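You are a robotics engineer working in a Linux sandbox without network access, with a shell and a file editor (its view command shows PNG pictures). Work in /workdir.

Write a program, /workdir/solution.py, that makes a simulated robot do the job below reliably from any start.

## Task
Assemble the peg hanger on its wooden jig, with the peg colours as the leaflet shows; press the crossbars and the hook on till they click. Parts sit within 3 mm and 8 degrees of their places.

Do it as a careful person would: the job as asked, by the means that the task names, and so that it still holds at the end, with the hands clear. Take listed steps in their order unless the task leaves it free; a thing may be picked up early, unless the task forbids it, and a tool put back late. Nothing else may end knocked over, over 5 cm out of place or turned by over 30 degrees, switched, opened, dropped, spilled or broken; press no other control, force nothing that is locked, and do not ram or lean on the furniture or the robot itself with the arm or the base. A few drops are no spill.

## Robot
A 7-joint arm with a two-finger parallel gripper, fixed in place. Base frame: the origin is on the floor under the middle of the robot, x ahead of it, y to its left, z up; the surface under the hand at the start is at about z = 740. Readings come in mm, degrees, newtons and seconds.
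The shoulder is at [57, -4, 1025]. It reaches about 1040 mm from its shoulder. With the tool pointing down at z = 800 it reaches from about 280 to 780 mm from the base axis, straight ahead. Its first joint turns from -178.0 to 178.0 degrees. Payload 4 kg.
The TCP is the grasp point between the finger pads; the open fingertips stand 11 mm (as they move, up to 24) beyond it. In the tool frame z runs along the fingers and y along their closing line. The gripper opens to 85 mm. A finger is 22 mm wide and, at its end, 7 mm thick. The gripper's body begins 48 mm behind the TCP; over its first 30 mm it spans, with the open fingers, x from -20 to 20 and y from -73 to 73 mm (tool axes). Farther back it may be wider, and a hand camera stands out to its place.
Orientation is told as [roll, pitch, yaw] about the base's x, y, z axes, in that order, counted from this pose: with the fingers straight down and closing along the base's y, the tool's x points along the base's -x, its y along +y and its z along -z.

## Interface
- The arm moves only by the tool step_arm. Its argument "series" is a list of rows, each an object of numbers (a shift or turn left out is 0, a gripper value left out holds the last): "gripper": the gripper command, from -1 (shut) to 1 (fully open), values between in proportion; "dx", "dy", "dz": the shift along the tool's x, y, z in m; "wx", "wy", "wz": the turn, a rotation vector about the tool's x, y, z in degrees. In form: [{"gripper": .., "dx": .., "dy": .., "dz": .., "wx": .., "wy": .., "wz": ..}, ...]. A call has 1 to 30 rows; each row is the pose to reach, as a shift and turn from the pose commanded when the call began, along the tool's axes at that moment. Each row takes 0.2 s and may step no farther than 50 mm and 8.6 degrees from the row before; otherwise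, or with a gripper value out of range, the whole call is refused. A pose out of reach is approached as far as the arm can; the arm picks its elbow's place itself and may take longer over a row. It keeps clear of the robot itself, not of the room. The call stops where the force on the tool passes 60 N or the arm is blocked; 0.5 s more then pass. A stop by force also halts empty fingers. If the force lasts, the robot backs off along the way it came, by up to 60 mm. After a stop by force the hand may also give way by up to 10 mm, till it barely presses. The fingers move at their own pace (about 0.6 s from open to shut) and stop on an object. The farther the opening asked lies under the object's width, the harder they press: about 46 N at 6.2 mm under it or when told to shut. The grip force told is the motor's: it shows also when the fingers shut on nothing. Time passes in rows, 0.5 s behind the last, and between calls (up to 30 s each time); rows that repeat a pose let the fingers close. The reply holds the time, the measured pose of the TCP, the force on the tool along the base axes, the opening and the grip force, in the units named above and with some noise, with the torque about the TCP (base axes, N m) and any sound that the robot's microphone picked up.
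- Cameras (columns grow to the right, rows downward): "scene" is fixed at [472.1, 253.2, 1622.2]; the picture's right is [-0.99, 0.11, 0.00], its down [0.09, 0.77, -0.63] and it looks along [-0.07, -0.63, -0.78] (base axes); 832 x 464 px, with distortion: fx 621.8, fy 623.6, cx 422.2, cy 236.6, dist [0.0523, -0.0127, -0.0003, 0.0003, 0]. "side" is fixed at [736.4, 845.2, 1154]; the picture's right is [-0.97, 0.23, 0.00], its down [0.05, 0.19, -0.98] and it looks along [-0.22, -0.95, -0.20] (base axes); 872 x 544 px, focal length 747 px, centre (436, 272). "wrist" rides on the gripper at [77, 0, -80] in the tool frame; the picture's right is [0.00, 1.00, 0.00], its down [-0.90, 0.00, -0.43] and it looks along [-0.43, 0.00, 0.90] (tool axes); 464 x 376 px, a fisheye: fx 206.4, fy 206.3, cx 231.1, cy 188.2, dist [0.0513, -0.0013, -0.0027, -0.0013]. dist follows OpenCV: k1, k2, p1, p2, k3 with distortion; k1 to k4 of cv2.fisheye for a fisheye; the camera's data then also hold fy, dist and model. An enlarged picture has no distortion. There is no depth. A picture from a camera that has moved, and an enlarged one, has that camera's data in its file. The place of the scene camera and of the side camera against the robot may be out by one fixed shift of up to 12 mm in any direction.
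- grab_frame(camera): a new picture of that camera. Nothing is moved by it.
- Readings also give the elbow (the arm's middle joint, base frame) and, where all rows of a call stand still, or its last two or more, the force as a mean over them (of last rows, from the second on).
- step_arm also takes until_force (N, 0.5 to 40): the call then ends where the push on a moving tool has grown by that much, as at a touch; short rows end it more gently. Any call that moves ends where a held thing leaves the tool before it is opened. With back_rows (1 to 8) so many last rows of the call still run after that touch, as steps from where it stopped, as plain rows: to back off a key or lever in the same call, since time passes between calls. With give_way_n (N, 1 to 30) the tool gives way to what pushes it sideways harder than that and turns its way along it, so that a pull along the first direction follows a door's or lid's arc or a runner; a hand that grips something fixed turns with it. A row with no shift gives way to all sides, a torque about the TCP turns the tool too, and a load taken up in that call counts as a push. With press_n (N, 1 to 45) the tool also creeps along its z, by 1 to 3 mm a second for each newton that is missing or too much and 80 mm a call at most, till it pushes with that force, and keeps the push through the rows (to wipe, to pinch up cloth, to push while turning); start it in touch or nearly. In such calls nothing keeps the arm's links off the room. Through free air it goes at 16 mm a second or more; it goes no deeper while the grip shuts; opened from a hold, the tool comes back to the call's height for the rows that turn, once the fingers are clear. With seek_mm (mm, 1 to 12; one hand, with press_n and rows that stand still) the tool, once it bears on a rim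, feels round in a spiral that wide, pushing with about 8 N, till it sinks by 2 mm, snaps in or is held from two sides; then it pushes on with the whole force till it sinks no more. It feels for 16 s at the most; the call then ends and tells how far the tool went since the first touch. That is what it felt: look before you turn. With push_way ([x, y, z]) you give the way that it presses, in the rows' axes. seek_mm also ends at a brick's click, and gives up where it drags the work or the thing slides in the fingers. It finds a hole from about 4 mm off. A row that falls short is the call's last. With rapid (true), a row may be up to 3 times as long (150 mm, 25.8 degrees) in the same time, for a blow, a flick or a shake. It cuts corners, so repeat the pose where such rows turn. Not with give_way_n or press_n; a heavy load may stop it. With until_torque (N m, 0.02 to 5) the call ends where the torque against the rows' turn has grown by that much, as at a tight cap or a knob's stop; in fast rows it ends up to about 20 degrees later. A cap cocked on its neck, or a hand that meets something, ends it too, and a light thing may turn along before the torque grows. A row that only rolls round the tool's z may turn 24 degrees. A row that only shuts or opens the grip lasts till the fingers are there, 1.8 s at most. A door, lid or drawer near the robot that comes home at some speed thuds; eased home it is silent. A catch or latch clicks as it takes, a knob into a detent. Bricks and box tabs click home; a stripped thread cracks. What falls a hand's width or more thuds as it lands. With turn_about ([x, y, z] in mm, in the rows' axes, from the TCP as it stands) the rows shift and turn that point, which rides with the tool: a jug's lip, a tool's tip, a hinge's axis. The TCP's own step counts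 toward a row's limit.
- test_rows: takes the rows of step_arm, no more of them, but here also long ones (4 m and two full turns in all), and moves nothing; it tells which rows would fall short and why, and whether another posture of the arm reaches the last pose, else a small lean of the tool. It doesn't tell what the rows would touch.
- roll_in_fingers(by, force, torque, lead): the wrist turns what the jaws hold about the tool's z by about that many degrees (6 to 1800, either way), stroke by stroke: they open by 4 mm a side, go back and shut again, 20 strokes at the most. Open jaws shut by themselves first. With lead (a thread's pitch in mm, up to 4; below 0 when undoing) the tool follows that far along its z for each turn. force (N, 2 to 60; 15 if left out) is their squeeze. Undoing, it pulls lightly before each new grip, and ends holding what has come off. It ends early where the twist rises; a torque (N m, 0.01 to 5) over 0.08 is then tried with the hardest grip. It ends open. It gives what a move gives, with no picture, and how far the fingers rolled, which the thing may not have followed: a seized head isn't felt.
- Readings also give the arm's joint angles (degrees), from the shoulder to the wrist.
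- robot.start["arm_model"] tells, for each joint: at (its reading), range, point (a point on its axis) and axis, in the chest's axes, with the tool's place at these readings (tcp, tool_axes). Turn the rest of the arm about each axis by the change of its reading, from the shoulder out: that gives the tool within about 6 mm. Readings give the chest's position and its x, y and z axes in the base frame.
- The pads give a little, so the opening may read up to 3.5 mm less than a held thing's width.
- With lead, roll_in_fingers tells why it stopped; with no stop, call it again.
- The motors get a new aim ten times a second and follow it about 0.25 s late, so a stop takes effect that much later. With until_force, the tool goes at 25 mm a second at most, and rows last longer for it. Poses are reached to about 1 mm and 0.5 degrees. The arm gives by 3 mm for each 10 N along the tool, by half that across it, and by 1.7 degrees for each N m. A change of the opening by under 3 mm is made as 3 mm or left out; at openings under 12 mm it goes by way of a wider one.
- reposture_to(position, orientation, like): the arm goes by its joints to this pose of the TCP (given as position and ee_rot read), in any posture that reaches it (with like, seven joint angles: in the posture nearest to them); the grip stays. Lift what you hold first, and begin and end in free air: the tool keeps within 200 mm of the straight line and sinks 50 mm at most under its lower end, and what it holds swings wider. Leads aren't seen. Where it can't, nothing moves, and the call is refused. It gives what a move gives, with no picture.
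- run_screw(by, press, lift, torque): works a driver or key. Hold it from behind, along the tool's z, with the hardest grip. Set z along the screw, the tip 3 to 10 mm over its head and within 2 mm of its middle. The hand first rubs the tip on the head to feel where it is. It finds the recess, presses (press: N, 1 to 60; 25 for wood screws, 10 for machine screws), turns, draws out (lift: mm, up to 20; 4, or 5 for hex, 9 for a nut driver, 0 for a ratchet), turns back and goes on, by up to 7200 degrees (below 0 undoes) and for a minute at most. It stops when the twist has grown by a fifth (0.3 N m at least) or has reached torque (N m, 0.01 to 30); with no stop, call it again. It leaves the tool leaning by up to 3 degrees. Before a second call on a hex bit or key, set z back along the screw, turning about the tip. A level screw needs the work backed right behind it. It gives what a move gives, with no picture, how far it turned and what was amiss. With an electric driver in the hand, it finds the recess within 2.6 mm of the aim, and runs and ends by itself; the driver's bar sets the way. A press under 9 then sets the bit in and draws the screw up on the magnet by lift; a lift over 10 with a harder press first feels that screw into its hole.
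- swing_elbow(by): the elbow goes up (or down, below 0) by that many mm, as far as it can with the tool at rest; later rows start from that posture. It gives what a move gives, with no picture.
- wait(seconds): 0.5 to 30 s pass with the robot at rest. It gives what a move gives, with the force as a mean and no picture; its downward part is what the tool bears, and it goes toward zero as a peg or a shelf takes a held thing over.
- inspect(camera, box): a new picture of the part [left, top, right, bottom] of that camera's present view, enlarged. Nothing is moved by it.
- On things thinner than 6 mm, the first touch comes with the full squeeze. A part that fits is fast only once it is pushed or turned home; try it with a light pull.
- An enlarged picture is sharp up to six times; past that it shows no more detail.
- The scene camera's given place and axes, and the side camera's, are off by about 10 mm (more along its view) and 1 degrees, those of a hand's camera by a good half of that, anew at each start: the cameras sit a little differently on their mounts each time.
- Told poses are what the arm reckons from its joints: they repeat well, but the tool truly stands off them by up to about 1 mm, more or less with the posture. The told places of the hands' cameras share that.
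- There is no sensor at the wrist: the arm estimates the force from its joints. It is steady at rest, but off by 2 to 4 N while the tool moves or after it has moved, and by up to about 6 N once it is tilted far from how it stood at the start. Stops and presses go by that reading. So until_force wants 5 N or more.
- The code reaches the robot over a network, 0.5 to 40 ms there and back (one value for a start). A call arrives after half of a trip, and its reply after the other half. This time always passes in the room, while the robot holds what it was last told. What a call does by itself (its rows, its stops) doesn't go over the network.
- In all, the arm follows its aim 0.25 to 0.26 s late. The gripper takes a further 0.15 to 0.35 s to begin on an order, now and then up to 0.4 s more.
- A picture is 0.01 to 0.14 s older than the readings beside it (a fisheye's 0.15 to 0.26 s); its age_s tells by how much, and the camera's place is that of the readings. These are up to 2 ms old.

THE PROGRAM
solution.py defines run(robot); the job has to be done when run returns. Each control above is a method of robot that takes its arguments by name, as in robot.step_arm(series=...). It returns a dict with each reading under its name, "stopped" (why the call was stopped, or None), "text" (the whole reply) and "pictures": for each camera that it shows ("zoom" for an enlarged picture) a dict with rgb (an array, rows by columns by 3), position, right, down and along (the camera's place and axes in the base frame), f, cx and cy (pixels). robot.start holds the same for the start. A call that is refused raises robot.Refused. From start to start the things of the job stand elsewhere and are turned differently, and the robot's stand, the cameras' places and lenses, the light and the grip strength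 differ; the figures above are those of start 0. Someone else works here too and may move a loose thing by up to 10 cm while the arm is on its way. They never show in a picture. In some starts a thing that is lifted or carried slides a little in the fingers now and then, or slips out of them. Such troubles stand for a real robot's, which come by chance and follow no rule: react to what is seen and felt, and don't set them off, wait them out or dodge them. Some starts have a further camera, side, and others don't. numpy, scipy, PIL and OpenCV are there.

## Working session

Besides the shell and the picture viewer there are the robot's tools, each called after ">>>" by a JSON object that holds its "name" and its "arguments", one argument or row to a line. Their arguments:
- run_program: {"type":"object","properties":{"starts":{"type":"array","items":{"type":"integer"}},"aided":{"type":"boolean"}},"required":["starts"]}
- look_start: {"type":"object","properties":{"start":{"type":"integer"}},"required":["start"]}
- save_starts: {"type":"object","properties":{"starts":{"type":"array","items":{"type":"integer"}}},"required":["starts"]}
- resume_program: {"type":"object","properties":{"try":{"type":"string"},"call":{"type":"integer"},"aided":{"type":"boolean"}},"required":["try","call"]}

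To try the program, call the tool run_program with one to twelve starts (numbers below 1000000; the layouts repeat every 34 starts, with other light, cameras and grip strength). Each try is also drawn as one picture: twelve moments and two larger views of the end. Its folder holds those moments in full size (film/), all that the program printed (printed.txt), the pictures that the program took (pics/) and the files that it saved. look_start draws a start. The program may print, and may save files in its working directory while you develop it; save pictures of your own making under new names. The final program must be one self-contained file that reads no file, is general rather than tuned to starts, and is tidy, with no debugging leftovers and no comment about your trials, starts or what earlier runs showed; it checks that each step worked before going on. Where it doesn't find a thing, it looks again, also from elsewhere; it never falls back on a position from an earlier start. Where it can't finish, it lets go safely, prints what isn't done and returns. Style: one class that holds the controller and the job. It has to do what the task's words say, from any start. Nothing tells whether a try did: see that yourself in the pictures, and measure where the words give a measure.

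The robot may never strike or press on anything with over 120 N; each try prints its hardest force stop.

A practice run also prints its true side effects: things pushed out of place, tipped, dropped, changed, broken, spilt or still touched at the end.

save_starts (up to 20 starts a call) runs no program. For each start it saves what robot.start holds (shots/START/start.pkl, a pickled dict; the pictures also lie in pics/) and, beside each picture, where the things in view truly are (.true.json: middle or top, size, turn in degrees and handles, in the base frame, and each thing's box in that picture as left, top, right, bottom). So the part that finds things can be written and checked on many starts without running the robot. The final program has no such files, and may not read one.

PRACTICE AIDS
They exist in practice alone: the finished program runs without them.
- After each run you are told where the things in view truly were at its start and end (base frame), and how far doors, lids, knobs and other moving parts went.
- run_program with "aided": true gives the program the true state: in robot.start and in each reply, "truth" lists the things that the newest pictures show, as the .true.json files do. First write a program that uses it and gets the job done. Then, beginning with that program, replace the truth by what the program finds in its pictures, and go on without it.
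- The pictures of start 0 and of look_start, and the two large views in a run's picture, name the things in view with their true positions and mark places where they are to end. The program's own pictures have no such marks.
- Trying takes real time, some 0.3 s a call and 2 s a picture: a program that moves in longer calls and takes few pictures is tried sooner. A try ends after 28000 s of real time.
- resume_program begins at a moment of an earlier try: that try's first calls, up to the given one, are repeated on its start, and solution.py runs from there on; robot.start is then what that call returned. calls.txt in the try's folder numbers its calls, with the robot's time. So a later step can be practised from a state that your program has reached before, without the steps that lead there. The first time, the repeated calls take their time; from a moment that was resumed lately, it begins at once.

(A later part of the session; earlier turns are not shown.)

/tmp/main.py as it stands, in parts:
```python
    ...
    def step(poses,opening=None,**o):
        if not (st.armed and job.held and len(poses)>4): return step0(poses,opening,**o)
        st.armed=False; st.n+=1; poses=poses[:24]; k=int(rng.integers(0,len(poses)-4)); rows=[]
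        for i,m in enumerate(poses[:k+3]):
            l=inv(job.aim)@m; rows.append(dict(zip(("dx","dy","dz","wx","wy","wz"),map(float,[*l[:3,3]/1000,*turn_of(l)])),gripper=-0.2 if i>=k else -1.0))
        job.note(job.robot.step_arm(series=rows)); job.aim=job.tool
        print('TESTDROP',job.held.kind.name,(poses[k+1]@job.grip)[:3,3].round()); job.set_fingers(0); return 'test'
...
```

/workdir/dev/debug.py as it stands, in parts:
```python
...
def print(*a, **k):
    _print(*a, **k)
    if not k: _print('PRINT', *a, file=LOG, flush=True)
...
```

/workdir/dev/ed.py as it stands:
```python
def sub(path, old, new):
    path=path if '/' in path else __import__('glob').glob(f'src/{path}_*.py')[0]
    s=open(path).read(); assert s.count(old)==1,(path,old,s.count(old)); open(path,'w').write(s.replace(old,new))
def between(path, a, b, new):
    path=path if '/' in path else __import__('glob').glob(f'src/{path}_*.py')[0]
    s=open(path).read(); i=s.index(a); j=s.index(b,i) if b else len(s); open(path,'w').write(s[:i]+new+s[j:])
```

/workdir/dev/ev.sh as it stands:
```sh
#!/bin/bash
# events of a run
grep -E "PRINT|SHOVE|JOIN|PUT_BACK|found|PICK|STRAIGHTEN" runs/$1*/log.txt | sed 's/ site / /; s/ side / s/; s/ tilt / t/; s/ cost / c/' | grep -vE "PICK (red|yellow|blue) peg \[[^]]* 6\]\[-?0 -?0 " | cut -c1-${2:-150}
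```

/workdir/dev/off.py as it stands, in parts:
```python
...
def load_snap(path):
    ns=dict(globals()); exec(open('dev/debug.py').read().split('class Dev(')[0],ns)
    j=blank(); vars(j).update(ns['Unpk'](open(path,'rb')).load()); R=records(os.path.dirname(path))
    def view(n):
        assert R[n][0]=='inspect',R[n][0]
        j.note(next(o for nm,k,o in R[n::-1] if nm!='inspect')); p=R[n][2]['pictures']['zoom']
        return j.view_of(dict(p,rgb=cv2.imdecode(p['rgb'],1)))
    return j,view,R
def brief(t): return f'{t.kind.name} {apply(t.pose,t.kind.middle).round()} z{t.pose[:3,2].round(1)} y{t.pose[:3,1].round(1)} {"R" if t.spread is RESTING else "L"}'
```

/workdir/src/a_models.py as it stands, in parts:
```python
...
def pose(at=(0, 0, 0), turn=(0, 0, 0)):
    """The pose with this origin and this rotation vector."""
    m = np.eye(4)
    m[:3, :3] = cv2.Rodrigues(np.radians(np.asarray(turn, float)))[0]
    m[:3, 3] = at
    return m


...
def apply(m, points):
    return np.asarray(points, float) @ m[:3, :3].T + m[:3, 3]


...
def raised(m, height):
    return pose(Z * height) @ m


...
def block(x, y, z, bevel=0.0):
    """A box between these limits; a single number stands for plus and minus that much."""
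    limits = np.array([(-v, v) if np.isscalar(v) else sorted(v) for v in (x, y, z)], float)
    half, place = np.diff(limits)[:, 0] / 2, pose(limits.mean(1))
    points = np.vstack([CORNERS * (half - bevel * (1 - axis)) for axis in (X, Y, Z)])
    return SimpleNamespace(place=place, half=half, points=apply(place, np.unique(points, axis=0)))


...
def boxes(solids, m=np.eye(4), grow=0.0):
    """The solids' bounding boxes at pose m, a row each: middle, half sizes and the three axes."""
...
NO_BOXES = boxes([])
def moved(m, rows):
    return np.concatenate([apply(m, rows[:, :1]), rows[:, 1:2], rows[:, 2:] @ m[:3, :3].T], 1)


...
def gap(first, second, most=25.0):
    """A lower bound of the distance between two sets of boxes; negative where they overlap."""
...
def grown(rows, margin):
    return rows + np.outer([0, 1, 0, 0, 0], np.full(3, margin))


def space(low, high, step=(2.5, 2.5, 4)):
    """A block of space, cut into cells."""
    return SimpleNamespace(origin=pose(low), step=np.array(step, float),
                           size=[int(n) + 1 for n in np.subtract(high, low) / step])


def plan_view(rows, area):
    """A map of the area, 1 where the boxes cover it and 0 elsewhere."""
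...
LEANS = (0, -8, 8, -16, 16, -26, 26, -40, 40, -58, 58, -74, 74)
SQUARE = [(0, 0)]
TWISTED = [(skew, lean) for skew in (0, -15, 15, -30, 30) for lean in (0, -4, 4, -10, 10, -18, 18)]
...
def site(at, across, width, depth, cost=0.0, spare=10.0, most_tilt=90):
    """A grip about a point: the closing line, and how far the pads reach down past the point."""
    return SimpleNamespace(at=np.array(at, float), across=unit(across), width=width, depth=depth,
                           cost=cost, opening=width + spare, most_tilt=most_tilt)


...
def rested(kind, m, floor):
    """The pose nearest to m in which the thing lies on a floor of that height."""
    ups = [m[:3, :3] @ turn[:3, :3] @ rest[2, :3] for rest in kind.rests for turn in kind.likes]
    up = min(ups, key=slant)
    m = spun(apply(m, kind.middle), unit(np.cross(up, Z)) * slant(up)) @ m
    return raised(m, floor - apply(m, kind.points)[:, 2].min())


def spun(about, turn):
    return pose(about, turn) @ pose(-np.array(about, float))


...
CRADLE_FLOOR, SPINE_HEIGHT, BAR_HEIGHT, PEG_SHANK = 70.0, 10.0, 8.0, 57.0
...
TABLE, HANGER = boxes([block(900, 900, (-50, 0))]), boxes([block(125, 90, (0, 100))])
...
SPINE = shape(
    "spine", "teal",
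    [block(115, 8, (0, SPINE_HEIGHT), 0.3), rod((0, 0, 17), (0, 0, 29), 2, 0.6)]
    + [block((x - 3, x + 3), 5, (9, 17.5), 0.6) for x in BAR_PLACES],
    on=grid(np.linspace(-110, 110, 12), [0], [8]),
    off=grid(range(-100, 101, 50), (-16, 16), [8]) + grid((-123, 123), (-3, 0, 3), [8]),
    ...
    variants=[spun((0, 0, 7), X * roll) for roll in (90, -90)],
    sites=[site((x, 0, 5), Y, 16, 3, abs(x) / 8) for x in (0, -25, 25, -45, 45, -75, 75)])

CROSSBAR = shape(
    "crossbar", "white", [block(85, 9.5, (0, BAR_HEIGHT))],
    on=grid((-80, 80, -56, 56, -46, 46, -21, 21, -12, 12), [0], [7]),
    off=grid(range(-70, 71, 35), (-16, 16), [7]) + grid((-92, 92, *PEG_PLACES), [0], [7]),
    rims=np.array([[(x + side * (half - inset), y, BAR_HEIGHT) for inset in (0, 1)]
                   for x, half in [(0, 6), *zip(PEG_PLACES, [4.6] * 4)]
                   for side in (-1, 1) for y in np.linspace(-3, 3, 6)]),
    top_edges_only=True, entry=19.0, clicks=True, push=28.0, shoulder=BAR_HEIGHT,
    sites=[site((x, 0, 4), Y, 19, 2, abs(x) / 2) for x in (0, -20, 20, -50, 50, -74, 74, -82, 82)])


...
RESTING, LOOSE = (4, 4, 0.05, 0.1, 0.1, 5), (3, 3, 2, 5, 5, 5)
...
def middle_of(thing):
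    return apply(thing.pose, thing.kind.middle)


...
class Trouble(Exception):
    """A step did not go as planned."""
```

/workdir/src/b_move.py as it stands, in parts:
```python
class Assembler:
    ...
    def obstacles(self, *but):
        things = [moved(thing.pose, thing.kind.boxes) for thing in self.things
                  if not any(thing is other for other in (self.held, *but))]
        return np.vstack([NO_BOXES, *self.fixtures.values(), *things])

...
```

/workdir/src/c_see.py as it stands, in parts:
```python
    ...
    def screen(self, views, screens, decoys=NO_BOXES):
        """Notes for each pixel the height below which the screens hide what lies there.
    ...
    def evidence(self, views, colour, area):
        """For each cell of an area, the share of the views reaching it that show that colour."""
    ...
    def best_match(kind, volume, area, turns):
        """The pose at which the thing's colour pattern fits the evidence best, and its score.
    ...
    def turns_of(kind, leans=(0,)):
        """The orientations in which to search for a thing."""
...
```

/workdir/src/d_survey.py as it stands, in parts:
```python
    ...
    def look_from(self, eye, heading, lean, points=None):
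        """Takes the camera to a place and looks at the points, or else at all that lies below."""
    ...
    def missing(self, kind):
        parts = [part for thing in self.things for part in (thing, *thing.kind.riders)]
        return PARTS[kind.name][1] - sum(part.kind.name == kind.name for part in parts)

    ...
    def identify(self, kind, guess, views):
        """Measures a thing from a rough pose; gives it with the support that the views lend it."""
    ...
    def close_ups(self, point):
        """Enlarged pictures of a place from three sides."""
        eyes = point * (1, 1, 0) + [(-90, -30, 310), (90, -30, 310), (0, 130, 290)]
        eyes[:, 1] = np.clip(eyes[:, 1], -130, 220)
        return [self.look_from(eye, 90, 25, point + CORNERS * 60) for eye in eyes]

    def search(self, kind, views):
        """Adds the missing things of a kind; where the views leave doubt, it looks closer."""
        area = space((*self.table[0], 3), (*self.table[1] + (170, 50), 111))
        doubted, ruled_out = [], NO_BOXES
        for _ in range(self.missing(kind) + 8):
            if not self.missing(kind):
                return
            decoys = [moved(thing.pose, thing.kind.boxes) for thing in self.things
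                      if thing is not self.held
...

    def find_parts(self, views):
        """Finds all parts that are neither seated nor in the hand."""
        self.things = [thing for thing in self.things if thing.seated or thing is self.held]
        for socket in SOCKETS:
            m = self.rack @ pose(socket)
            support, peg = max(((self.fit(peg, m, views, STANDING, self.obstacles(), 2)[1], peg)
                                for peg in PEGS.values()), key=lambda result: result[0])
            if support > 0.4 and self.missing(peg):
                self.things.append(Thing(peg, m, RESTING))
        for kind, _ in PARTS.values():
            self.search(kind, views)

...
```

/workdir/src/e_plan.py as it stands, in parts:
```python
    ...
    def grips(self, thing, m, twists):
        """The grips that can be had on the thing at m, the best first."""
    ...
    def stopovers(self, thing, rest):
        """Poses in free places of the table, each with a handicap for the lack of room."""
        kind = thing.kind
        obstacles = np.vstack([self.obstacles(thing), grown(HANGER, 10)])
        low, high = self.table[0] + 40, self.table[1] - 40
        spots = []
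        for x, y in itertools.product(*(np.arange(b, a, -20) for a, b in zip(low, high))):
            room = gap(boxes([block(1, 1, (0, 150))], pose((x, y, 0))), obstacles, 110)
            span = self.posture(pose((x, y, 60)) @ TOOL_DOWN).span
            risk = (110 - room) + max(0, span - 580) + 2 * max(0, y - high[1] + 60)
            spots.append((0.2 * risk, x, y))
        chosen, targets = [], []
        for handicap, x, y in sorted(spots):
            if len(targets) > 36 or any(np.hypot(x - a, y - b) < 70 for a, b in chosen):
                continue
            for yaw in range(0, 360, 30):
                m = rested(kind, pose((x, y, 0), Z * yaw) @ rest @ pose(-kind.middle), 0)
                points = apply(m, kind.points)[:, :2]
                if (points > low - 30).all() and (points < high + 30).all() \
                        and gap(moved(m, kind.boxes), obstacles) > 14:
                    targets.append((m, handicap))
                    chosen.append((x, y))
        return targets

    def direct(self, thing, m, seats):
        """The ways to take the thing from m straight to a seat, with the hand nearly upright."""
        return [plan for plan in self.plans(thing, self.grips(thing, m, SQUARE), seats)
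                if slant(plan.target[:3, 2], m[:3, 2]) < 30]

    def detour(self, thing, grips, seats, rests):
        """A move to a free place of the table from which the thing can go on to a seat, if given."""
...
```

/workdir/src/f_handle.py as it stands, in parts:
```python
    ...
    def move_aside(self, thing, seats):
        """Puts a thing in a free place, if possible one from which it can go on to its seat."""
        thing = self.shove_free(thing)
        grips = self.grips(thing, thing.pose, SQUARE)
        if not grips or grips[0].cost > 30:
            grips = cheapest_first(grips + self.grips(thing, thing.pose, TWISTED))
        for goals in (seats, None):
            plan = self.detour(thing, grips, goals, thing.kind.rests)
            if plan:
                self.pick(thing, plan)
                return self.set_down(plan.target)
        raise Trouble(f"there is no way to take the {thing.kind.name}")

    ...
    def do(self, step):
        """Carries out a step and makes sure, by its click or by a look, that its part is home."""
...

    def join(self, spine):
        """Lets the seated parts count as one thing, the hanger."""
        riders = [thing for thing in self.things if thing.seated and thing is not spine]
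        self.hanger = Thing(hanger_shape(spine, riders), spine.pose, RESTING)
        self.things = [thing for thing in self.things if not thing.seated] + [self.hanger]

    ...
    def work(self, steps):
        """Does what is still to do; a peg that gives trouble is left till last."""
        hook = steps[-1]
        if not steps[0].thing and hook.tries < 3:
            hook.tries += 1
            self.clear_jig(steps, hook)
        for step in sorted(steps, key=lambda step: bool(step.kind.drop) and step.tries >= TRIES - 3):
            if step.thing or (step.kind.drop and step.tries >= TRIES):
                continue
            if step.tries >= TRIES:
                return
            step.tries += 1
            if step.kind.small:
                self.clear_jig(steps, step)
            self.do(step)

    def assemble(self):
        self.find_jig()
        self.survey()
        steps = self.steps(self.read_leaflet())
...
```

```bash
cd /workdir; for s in 366 373 370; do echo == $s; bash dev/ev.sh 039_start$s 150 | grep -v "found hook" | head -40; ls runs/039_start$s/snap* | xargs -n1 basename | tr '\n' ' '; done; cat > dev/t_review.py <<'E'
"""python dev/t_review.py RUN:SNAP ... : the review pictures after those snapshots"""
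exec(open('dev/off.py').read()); rows=[]
for a in sys.argv[1:]:
    run,n=a.split(':'); n=int(n)
    j,view,R=load_snap(f'{glob.glob(f"runs/{run}*")[0]}/snap{n}.pkl')
    ns=[k for k in range(n,min(len(R),n+40)) if R[k][0]=='inspect'][:3]
    rows.append(np.hstack([cv2.resize(view(k).rgb[:,:,::-1].clip(0,255).astype(np.uint8),(464,464)) for k in ns]))
cv2.imwrite('v/a.png',np.vstack(rows))
E
```

```text
== 366
#33   found crossbar [55.3 136 0][-0 0 2]
#33   found crossbar [163.7 19.6 -0][-0 0 95.2]
#33   found crossbar [281.2 44.7 0][-0 0 85.7]
#33   found spine [331.3 -15.7 -0][0 -0 86.2]
#35 PICK hook [-112.9 154.7 9.5][-6.8 129.6 -118.8] [0 0 10] w 16 s1 t-4 0 0 c24 -> [194.2 40.9 9.5][-92.6 24.8 -22.7]
#47 PICK spine [331.3 -15.7 -0][0 -0 86.2] [0 0 5] w 16 s1 t0 0 0 c0 -> [0 0 70][0 0 0]
#64 PICK crossbar [281.2 44.7 0][-0 0 85.7] [0 0 4] w 19 s1 t0 0 0 c0 -> [75 0 80][0 0 90]
#85 PICK crossbar [163.7 19.6 -0][-0 0 95.2] [-50 0 4] w 19 s1 t-4 0 0 c27 -> [0 0 80][0 0 90]
#110 PICK crossbar [55.3 136 0][-0 0 2] [50 0 4] w 19 s-1 t-10 0 0 c34 -> [-75 0 80][-0 -0 -90]
PRINT TESTDROP crossbar [-55 32 113]
PRINT the arm was stopped on its way (test)
PRINT LOST crossbar
PRINT Not done: crossbar, red peg, red peg, red peg, red peg, yellow peg, yellow peg, yellow peg, yellow peg, blue peg, blue peg, blue peg, blue peg, 
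PRINT calls 200 cpu 199 clock 449.1
snap110.pkl snap119.pkl snap193.pkl snap35.pkl snap47.pkl snap64.pkl snap85.pkl == 373
#33   found crossbar [266.3 -28.1 0][0 -0 -92.3]
#33   found crossbar [357.6 -8.3 -0][0 0 90.4]
#33   found crossbar [157.4 60.1 -0][-0 0 82.2]
#33   found spine [324.2 -0.9 0][0 0 89.9]
#35 PICK hook [-60.6 68.2 9.5][-86.1 -47.4 43.5] [15 0 56] w 11 s-1 t0 0 0 c54 -> [194.2 40.9 9.5][-92.6 24.8 -22.7]
#47 PICK spine [324.2 -0.9 0][0 0 89.9] [0 0 5] w 16 s1 t4 0 0 c11 -> [0 0 70][0 0 0]
PRINT TESTDROP spine [209 -0 110]
PRINT the arm was stopped on its way (test)
#75   found crossbar [266.4 -28.1 0][-0 -0 -92.3]
#75   found crossbar [356.1 -8.1 -0][0 0 90.5]
#75   found crossbar [157.6 60.1 -0][0 -0 82.3]
#75   found spine [210.5 12.9 -0][-0 0 62.2]
#75 PICK spine [210.5 12.9 -0][-0 0 62.2] [0 0 5] w 16 s1 t0 0 0 c0 -> [0 0 70][0 0 0]
#94 PICK crossbar [266.4 -28.1 0][-0 -0 -92.3] [0 0 4] w 19 s-1 t4 0 0 c2 -> [75 0 80][-0 -0 -90]
#115 PICK crossbar [356.1 -8.1 -0][0 0 90.5] [0 0 4] w 19 s1 t10 0 0 c5 -> [0 0 80][0 0 90]
PRINT TESTDROP crossbar [40 -1 115]
PRINT the arm was stopped on its way (test)
#196   found crossbar [157.6 60.1 -0][-0 0 82.3]
PRINT LOST crossbar
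#196 PICK crossbar [157.6 60.1 -0][-0 0 82.3] [74 0 4] w 19 s1 t0 0 0 c37 -> [0 0 80][0 0 90]
PRINT Not done: crossbar, red peg, red peg, red peg, red peg, yellow peg, yellow peg, yellow peg, yellow peg, blue peg, blue peg, blue peg, blue peg, 
PRINT calls 229 cpu 194 clock 509.7
snap115.pkl snap124.pkl snap196.pkl snap222.pkl snap35.pkl snap47.pkl snap57.pkl snap75.pkl snap94.pkl == 370
#33   found crossbar [274.6 -1.7 0][-0 -0 89.9]
#33   found crossbar [204.7 -7.1 -0][0 0 -72.2]
#33   found crossbar [177.4 128.8 -0][-0 0 12.7]
#33   found spine [342.2 55.3 -0][-0 0 101.5]
#35 PICK hook [-9.3 104.5 9.5][-82.3 56.2 -51.5] [0 0 17] w 16 s1 t-42 0 0 c43 -> [231.9 72.1 -0][0 0 120]
PRINT the arm was stopped on its way (stopped in row 6: the held thing left the tool; the commanded pose is now the measured one)
#68   found crossbar [274.5 -1.7 0][0 -0 89.9]
#68   found crossbar [204.5 -7.3 0][0 -0 107.8]
#68   found crossbar [177.2 128.5 -0][-0 0 12.6]
#68   found spine [342.2 55.2 -0][-0 0 101.6]
#68 PICK hook [57.6 30.6 20.5][-104.8 1.4 -5] [15 0 56] w 11 s-1 t10 0 4 c105 -> [294.2 -119.1 9.5][-92.6 24.8 -22.7]
#82 PICK spine [342.2 55.2 -0][-0 0 101.6] [0 0 5] w 16 s1 t0 0 0 c0 -> [0 0 70][0 0 0]
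PRINT TESTDROP spine [-0 -0 94]
PRINT the arm was stopped on its way (test)
#115   found crossbar [274.4 -1.8 0][-0 0 90]
#115   found crossbar [204.6 -7.5 0][0 -0 107.8]
#115   found crossbar [177.2 128.8 -0][-0 0 12.8]
#115   found spine [-0.9 24.1 44.4][-1.7 18.3 8.4]
#115 PICK spine [-0.9 24.1 44.4][-1.7 18.3 8.4] [-25 0 5] w 16 s1 t0 0 0 c3 -> [0 0 70][0 0 0]
#131 PICK crossbar [177.2 128.8 -0][-0 0 12.8] [0 0 4] w 19 s1 t0 0 0 c3 -> [75 0 80][0 0 90]
PRINT TESTDROP crossbar [178 129 114]
PRINT the arm was stopped on its way (test)
#164   found crossbar [274.4 -1.1 0][0 -0 89.9]
#164   found crossbar [204.5 -6.8 0][0 -0 107.8]
#164   found crossbar [179.2 111 0][0 0 4.7]
#164 PICK crossbar [179.2 111 0][0 0 4.7] [0 0 4] w 19 s-1 t0 0 0 c1 -> [75 0 80][-0 -0 -90]
PRINT the crossbar is not home
#232   found crossbar [274.5 -1.7 0][-0 -0 89.9]
#232   found crossbar [204.7 -7.4 0][0 0 -72.2]
#232   found crossbar [71.6 -4 80.6][10.9 11.5 89.6]
#232 PICK crossbar [71.6 -4 80.6][10.9 11.5 89.6] [0 0 4] w 19 s1 t0 0 0 c12 -> [75 0 80][0 0 90]
PRINT the crossbar is not home
#302   found crossbar [274.7 -1.6 0][0 -0 90]
#302   found crossbar [204.8 -7.1 0][0 0 -72.3]
#302   found crossbar [72 -4.3 80.2][11.4 11.7 89.1]
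#302 PICK crossbar [72 -4.3 80.2][11.4 11.7 89.1] [0 0 4] w 19 s1 t0 0 0 c13 -> [75 0 80][0 0 90]
PRINT the crossbar is not home
#372   found crossbar [274.5 -1.5 0][0 -0 89.9]
#372   found crossbar [204.7 -7.1 0][0 -0 107.7]
#372   found crossbar [72.6 -4.2 80.3][11.7 11.6 89.1]
snap115.pkl snap131.pkl snap140.pkl snap164.pkl snap202.pkl snap232.pkl snap272.pkl snap302.pkl snap342.pkl snap35.pkl snap372.pkl snap411.pkl snap44.pkl snap441.pkl snap480.pkl snap564.pkl snap586.pkl snap610.pkl snap625.pkl snap649.pkl snap664.pkl snap68.pkl snap688.pkl snap82.pkl snap91.pkl 
```

```bash
cd /workdir && python dev/t_review.py 039_start366:119 039_start373:124 039_start370:140; sed -n '/^#115 PICK/,/^#131/p' runs/039_start370/log.txt | cut -c1-150; grep -A4 "^#140 REVIEW" runs/039_start370/log.txt | tail -1 | cut -c1-150; grep "crossbar v" runs/039_start366/log.txt | sed -n '/#14[0-9]/p' | cut -c1-130 | head -8
```

```text
#115 PICK spine [-0.9 24.1 44.4][-1.7 18.3 8.4] site [-25 0 5] w 16 side 1 tilt 0 0 0 cost 3 -> [0 0 70][0 0 0]
#116  step18 g26 [-22.6 20.5 148] psi 9 lean 0 err [0.2 -0.3 0] 0.2 F [-2 2 0] op 26.5  
#117  fit155 spine v1 sup 0.92 [0.1 24.6 44.7][-1.6 18.2 8.4] d [1 0.4 0.4] [0.2 -0.1 -0]
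#118  step3  [-22 20.7 138.5] psi 9 lean 0 err [-0.2 -0.6 0.2] 0.1 F [0 -1 -2] op 26.5  
#119  step18 uf [-21.9 21 78] psi 9 lean 0 err [-0.1 -0.3 -0.3] 0.2 F [0 -1 0] op 26.5  
#120  step3 g0 [-21.9 20.9 78.2] psi 9 lean 0 err [-0 -0.4 -0.1] 0.2 F [0 -1 0] op 16.0  
#121  step7  [-21.6 21.2 118.3] psi 9 lean 0 err [0.2 -0.1 0] 0.2 F [0 1 0] op 16.0  
#121 INSERT spine
#122  step10  [-31.6 0.2 118.7] psi -0 lean 18 err [0 0.2 -0.1] 0.2 F [-1 2 3] op 16.0  
#123  fit156 spine v1 sup 0.91 [-31.6 0.2 24.5][-0.4 -179.8 -0.1] d [-0 0.2 -0.3] [-0 0.3 -0.3]
#124  fit157 jig v1 sup 0.87 [-0.4 -0.1 0][-0 0.2 -0.1] d [-0.2 -0 0] [-0 0.2 -0.1]
#125  step3  [-31.8 -0.1 106.7] psi -0 lean 18 err [-0.1 -0.1 0.2] 0.2 F [-1 0 2] op 16.0  
#126  step9 uf [-31.5 -0.4 98.1] psi -0 lean 18 err [0.2 -0.4 -0.4] 0.2 F [-1 0 2] op 16.0  
#127  step8 uf [-31.6 -0.3 94.7] psi -0 lean 18 err [0.2 -0.3 2.7] 0.1 F [-2 1 6] op 16.0  
#127   in at [0.1 -0.3 0.1][0.1 0 0.1]
#128  step1  [-31.6 -0.3 94.7] psi -0 lean 18 err [0 0 1.5] 0.0 F [-2 1 4] op 16.0  
#129  step3 g24 [-31.7 -0.3 94.7] psi -0 lean 18 err [-0.1 0.1 1.5] 0.1 F [-1 0 1] op 23.9  
#130  step8  [-53.7 0.4 161.5] psi -0 lean 18 err [0 0.5 0.4] 0.0 F [-1 0 2] op 23.9  
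#131  fit158 spine v1 sup 0.92 [-0.1 -0.2 69.5][-0.1 -0.1 0] d [-0 -0.2 -0.5] [-0.1 -0.3 0.1]
#146  fit160 spine v3 sup 0.98 [-0.4 -0.4 69.7][-0.5 0.2 0] d [-0.4 -0.2 -0.3] [-0.5 0.2 0]
#143  fit111 crossbar v9 sup 0.00 [-302 -298 44][0 0 0] d [0 0 0] [0 0 0]
#143  fit112 crossbar v9 sup 0.00 [-312 -280.5 72][0 0 180] d [0 0 0] [0 0 0]
#143  fit113 crossbar v9 sup 0.00 [-374.5 292 0][0 0 90] d [0 0 0] [0 0 0]
#143  fit114 crossbar v9 sup 0.00 [-374.5 292 0][0 0 90] d [0 0 0] [0 0 0]
#143  fit115 crossbar v9 sup 0.00 [-401.5 256.7 12][0 0 95] d [0 0 0] [0 0 0]
#143  fit116 crossbar v9 sup 0.00 [620.5 -95.5 12][0 0 0] d [0 0 0] [0 0 0]
#143  fit117 crossbar v9 sup 0.00 [605.2 -117.5 60][0 0 -5] d [0 0 0] [0 0 0]
#143  fit118 crossbar v9 sup 0.00 [-492 184.5 0][0 0 180] d [0 0 0] [0 0 0]
```

View /workdir/v/a.png

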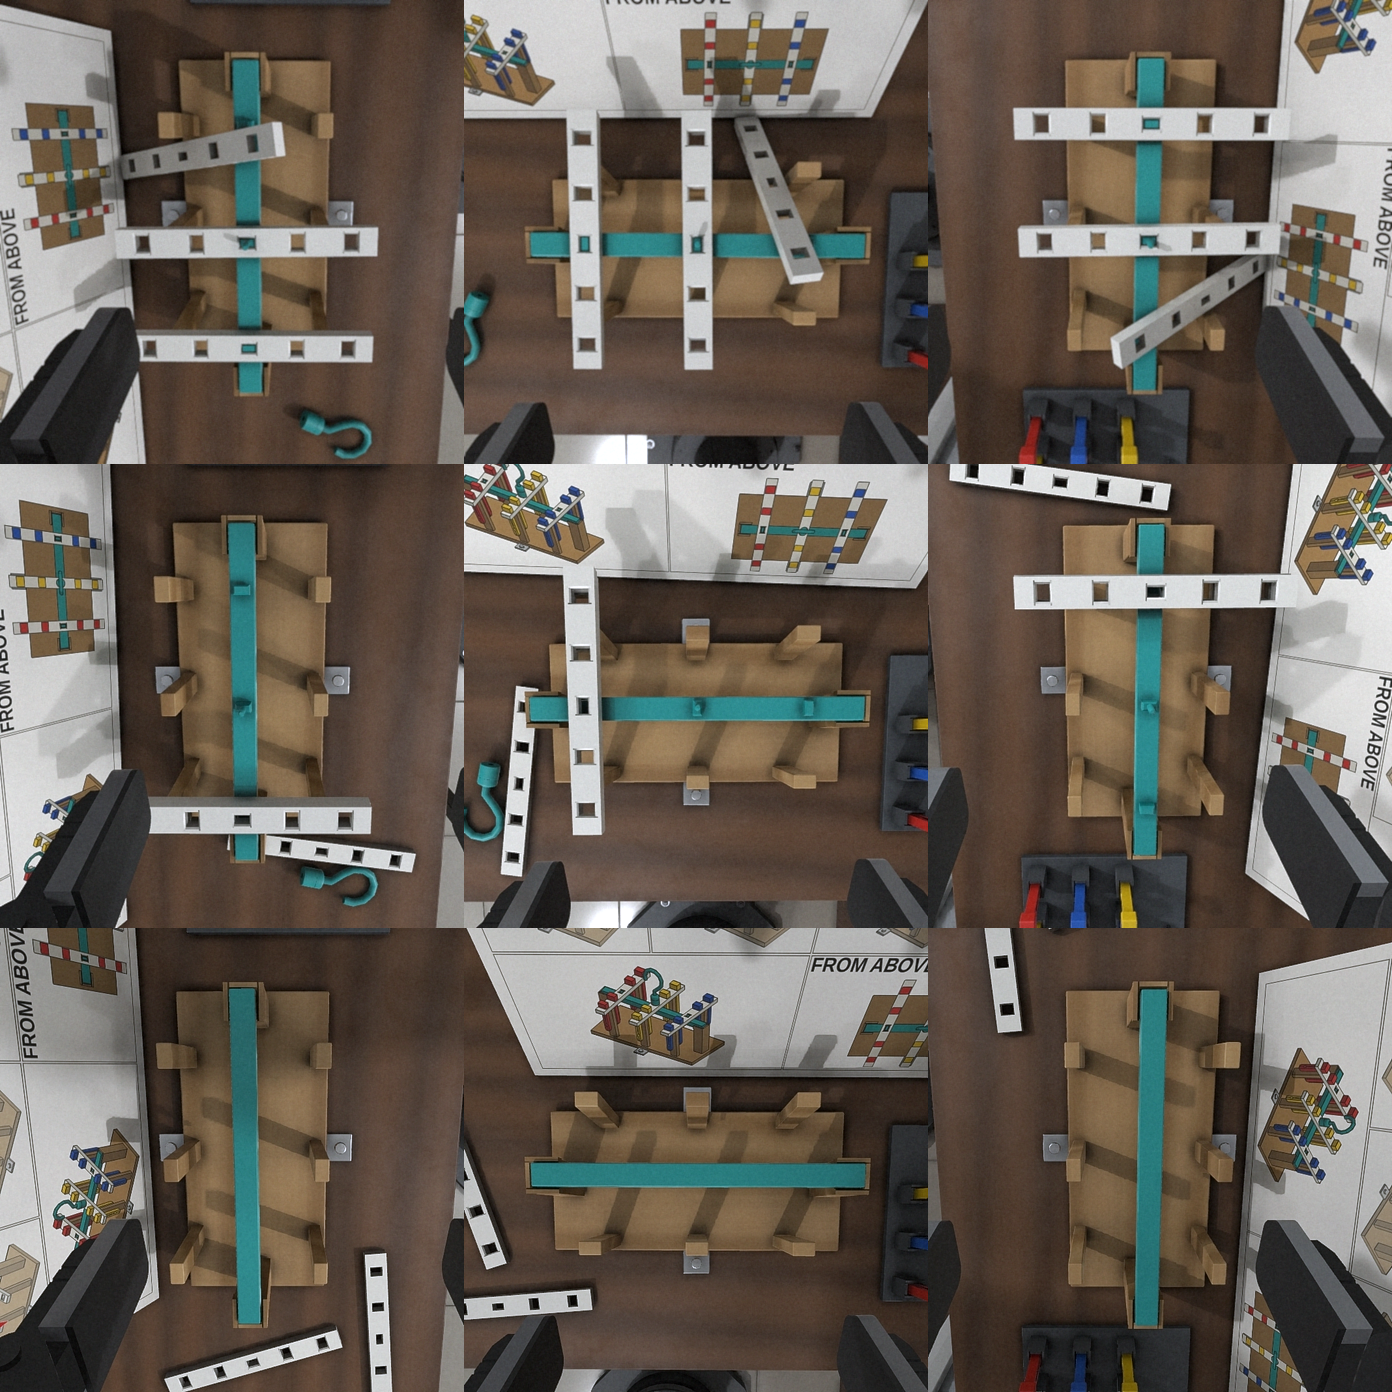

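```bash
cd /workdir && python - <<'E'
exec(open('dev/ed.py').read())
between('d','    def search(self, kind, views):','    def find_parts(','''    def search(self, kind, views, wary=True):
        """Adds the missing things of a kind; where the views leave doubt, it looks closer.

        A wary search shuns known things of the same colour; the next one looks on top of them.
        """
        area = space((*self.table[0], 3), (*self.table[1] + (170, 50), 111))
        scenery = [self.fixtures["leaflet"][:1]]
        if kind is CROSSBAR:
            floor = boxes([block(1500, (self.table[1, 1], 1500), (-20, -10))])
            scenery += [floor, self.fixtures["walls"]]
        doubted, ruled_out = [], NO_BOXES
        for _ in range(self.missing(kind) + 8):
            if not self.missing(kind):
                return
            alike = [moved(thing.pose, thing.kind.boxes) for thing in self.things
                     if thing is not self.held
                     and (thing.kind.colour == kind.colour or thing.kind.riders)]
            self.screen(views, self.obstacles(), np.vstack(scenery + alike * wary))
            volume = self.evidence(views, kind.colour, area)
            volume *= np.pad(plan_view(ruled_out, area)[1:-1, 1:-1] == 0, 1)
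            for leans in ((0,), LEANS):
                score, m = self.best_match(kind, volume, area, self.turns_of(kind, leans))
                if score > 0.75:
                    break
            if score < 0.3:
                break
            thing, support = self.identify(kind, m, views)
            own, point = boxes(kind.solids, thing.pose), middle_of(thing)
            found = (support > 0.4 and abs(gap(own, np.vstack([self.obstacles(), TABLE]))) < 9
                     and all(gap(own, other) > -4 for other in alike))
            unsure = thing.spread is LOOSE if found else wary and score > 0.6
            if unsure and len(doubted) < 4 and all(norm(point - p) > 50 for p in doubted):
                doubted.append(point)
                views = views + self.close_ups(point)
            elif found:
                self.things.append(thing)
            else:
                ruled_out = np.vstack([ruled_out, grown(own, 5)])
        if wary and not kind.drop:
            self.search(kind, views, wary=False)

''')
sub('e','''                m = rested(kind, pose((x, y, 0), Z * yaw) @ rest @ pose(-kind.middle), 0)
''','''                m = pose((x, y, 0), Z * yaw) @ rest @ pose(-kind.middle)
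                m = raised(m, rest[2, 3] - apply(m, kind.points)[:, 2].min())
''')
sub('f','''        for goals in (seats, None):
            plan = self.detour(thing, grips, goals, thing.kind.rests)
''','''        rests, roll = thing.kind.rests, np.degrees(np.arctan2(*thing.pose[2, 1:3]))
        if not thing.kind.small and abs(roll) > 50:  # Let go on an edge, it tips onto the next face.
            rests, seats = [pose(Z * 8, X * (roll - 52 * np.sign(roll)))], None
        for goals in (seats, None):
            plan = self.detour(thing, grips, goals, rests)
''')
sub('f','''    def join(self, spine):''','''    def check_pin(self, step):
        """Looks from the side for the spine's pin; a spine on its back is taken out again."""
        tip = apply(step.seat, Z * 26)
        view = self.look_from(tip + (0, 150, 150), 90, 35, [tip])
        self.screen([view], NO_BOXES)
        if self.evidence([view], SPINE.colour, space(tip - (4, 0, 1), tip + (4, 0, 1), (1, 1, 1))).max() < 0.4:
            spine, step.thing = step.thing, None
            spine.seated, spine.pose = False, step.seat @ spun(Z * SPINE_HEIGHT / 2, X * 180)
            self.move_aside(spine, None)
            raise Trouble("the spine was on its back")

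    def join(self, spine):''')
sub('f','''            self.do(step)

    def assemble''','''            self.do(step)
            if step.kind is SPINE and step.tries > 1:
                self.check_pin(step)

    def assemble''')
sub('a','''for x in (0, -25, 25, -45, 45, -75, 75)])''','''for x in (0, -25, 25, -45, 45, -75, 75)]
    + [site((x, 0, 5), Z, SPINE_HEIGHT, 3, abs(x) / 8) for x in (-25, 25, -50, 50, -100, 100)])''')
sub('a','''for x in (0, -20, 20, -50, 50, -74, 74, -82, 82)])''','''for x in (0, -20, 20, -50, 50, -74, 74, -82, 82)]
    + [site((x, 0, 4), Z, BAR_HEIGHT, 2, abs(x) / 2) for x in (0, -50, 50, -80, 80)])''')
sub('a','''    top_edges_only=True, entry=19.0,''','''    rests=[(0, 0, 0), (90, 0, 0)], variants=[spun(Z * 4, X * roll) for roll in (30, -30, 90)],
    top_edges_only=True, entry=19.0,''')
E
cat > /tmp/t.py <<'E'
exec(open('dev/off.py').read())
for run,n in (('039_start366',119),('039_start373',124),('036_start352',79)):
    j,view,R=load_snap(f'runs/{run}/snap{n}.pkl')
    ns=[k for k in range(n,n+45) if R[k][0]=='inspect']; V=[view(k) for k in ns[3:12]]
    j.things=[t for t in j.things if t.kind is not CROSSBAR or t.seated]; j.held=None
    def cu(p): print('  close',p.round()); return []
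    j.close_ups=cu
    def ident(k,m,v,f0=j.identify):
        t,s=f0(k,m,v); print('  cand',apply(m,k.middle).round(),brief(t),round(s,2)); return t,s
    j.identify=ident
    t=time.time(); j.search(CROSSBAR,V); print(run,[brief(t) for t in j.things if t.kind is CROSSBAR and not t.seated],round(time.time()-t))
    st=[s for s in j.all_steps if not s.thing][0]
    for b in j.things:
        if b.kind is CROSSBAR and not b.seated:
            G=j.grips(b,b.pose,SQUARE) or j.grips(b,b.pose,TWISTED); print('   ',[(g.site.at[0],g.tilt,g.lean,round(g.cost)) for g in G[:3]],len(j.direct(b,b.pose,j.seats(st))))
E
python /tmp/t.py
```

```text
  cand [523 -107 92] crossbar [523 -107 92] z[-0.6 0.8 0] y[0.7 0.6 0.3] L 0.0
  cand [-58 11 96] crossbar [-57 11 96] z[0.8 0.6 0.2] y[0.5 -0.8 0.2] L 0.21
  cand [-61 -24 91] crossbar [-63 -20 91] z[0.2 -1 0.2] y[-1 -0.2 0] L 0.2
  cand [376 80 4] crossbar [380 79 4] z[0 -0 1] y[1 0 -0] R 0.02
  cand [3 -0 84] crossbar [-0 0 85] z[-0.1 0 1] y[-1 -0 -0.1] L 0.98
  cand [76 -0 84] crossbar [75 -0 85] z[0.1 0 1] y[-1 0 0.1] L 0.99
  cand [523 -107 92] crossbar [523 -107 92] z[-0.6 0.8 0] y[0.7 0.6 0.3] L 0.0
  cand [-58 11 96] crossbar [-57 11 96] z[0.8 0.6 0.2] y[0.5 -0.8 0.2] L 0.21
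  cand [-61 -24 91] crossbar [-63 -20 91] z[0.2 -1 0.2] y[-1 -0.2 0] L 0.2
  cand [-20 42 187] crossbar [-20 42 187] z[-0 -1 0.3] y[-1 0 0] L 0.0
  cand [56 -58 187] crossbar [56 -58 187] z[-0 -1 0.3] y[-1 0 0] L 0.0
  cand [376 80 4] crossbar [380 79 4] z[0 -0 1] y[1 0 -0] R 0.02
039_start366 [] 20
  cand [157 59 4] crossbar [158 60 4] z[0 -0 1] y[-1 0.1 0] R 0.99
  cand [519 -103 88] crossbar [519 -103 88] z[-0.4 0.9 0] y[0.9 0.4 0.3] L 0.0
  cand [76 -65 187] crossbar [76 -65 187] z[0 1 0.3] y[1 -0 0] L 0.0
  cand [376 77 4] crossbar [380 78 6] z[0.5 0.1 0.9] y[0.9 -0.1 -0.5] L 0.02
  cand [157 59 4] crossbar [158 60 4] z[0 -0 1] y[-1 0.1 0] R 0.99
  cand [76 -0 88] crossbar [74 -2 92] z[0.2 0 1] y[-1 0 0.2] L 0.86
  close [74 -2 92]
  cand [76 -0 88] crossbar [74 -2 92] z[0.2 0 1] y[-1 0 0.2] L 0.86
039_start373 ['crossbar [158 60 4] z[0 -0 1] y[-1 0.1 0] R', 'crossbar [74 -2 92] z[0.2 0 1] y[-1 0 0.2] L'] 12
    [(np.float64(74.0), 0, 0, 37), (np.float64(74.0), -4, 0, 39), (np.float64(74.0), 4, 0, 41)] 2
    [(np.float64(0.0), 0, 0, 8), (np.float64(0.0), 4, 0, 10), (np.float64(0.0), -4, 0, 10)] 1
  cand [176 -2 4] crossbar [174 -1 4] z[0 0 1] y[-1 0 0] R 0.78
  cand [19 62 43] crossbar [19 63 49] z[-0.1 0.5 0.9] y[1 0.3 -0] L 0.95
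  close [19 63 49]
  cand [19 62 43] crossbar [19 63 49] z[-0.1 0.5 0.9] y[1 0.3 -0] L 0.95
036_start352 ['crossbar [174 -1 4] z[0 0 1] y[-1 0 0] R', 'crossbar [19 63 49] z[-0.1 0.5 0.9] y[1 0.3 -0] L'] 6
    [(np.float64(50.0), 0, 0, 25), (np.float64(-50.0), 4, 0, 27), (np.float64(50.0), 4, 0, 27)] 1
    [(np.float64(-50.0), 0, 0, 26), (np.float64(-50.0), 4, 0, 28), (np.float64(-50.0), -4, 0, 28)] 0
```

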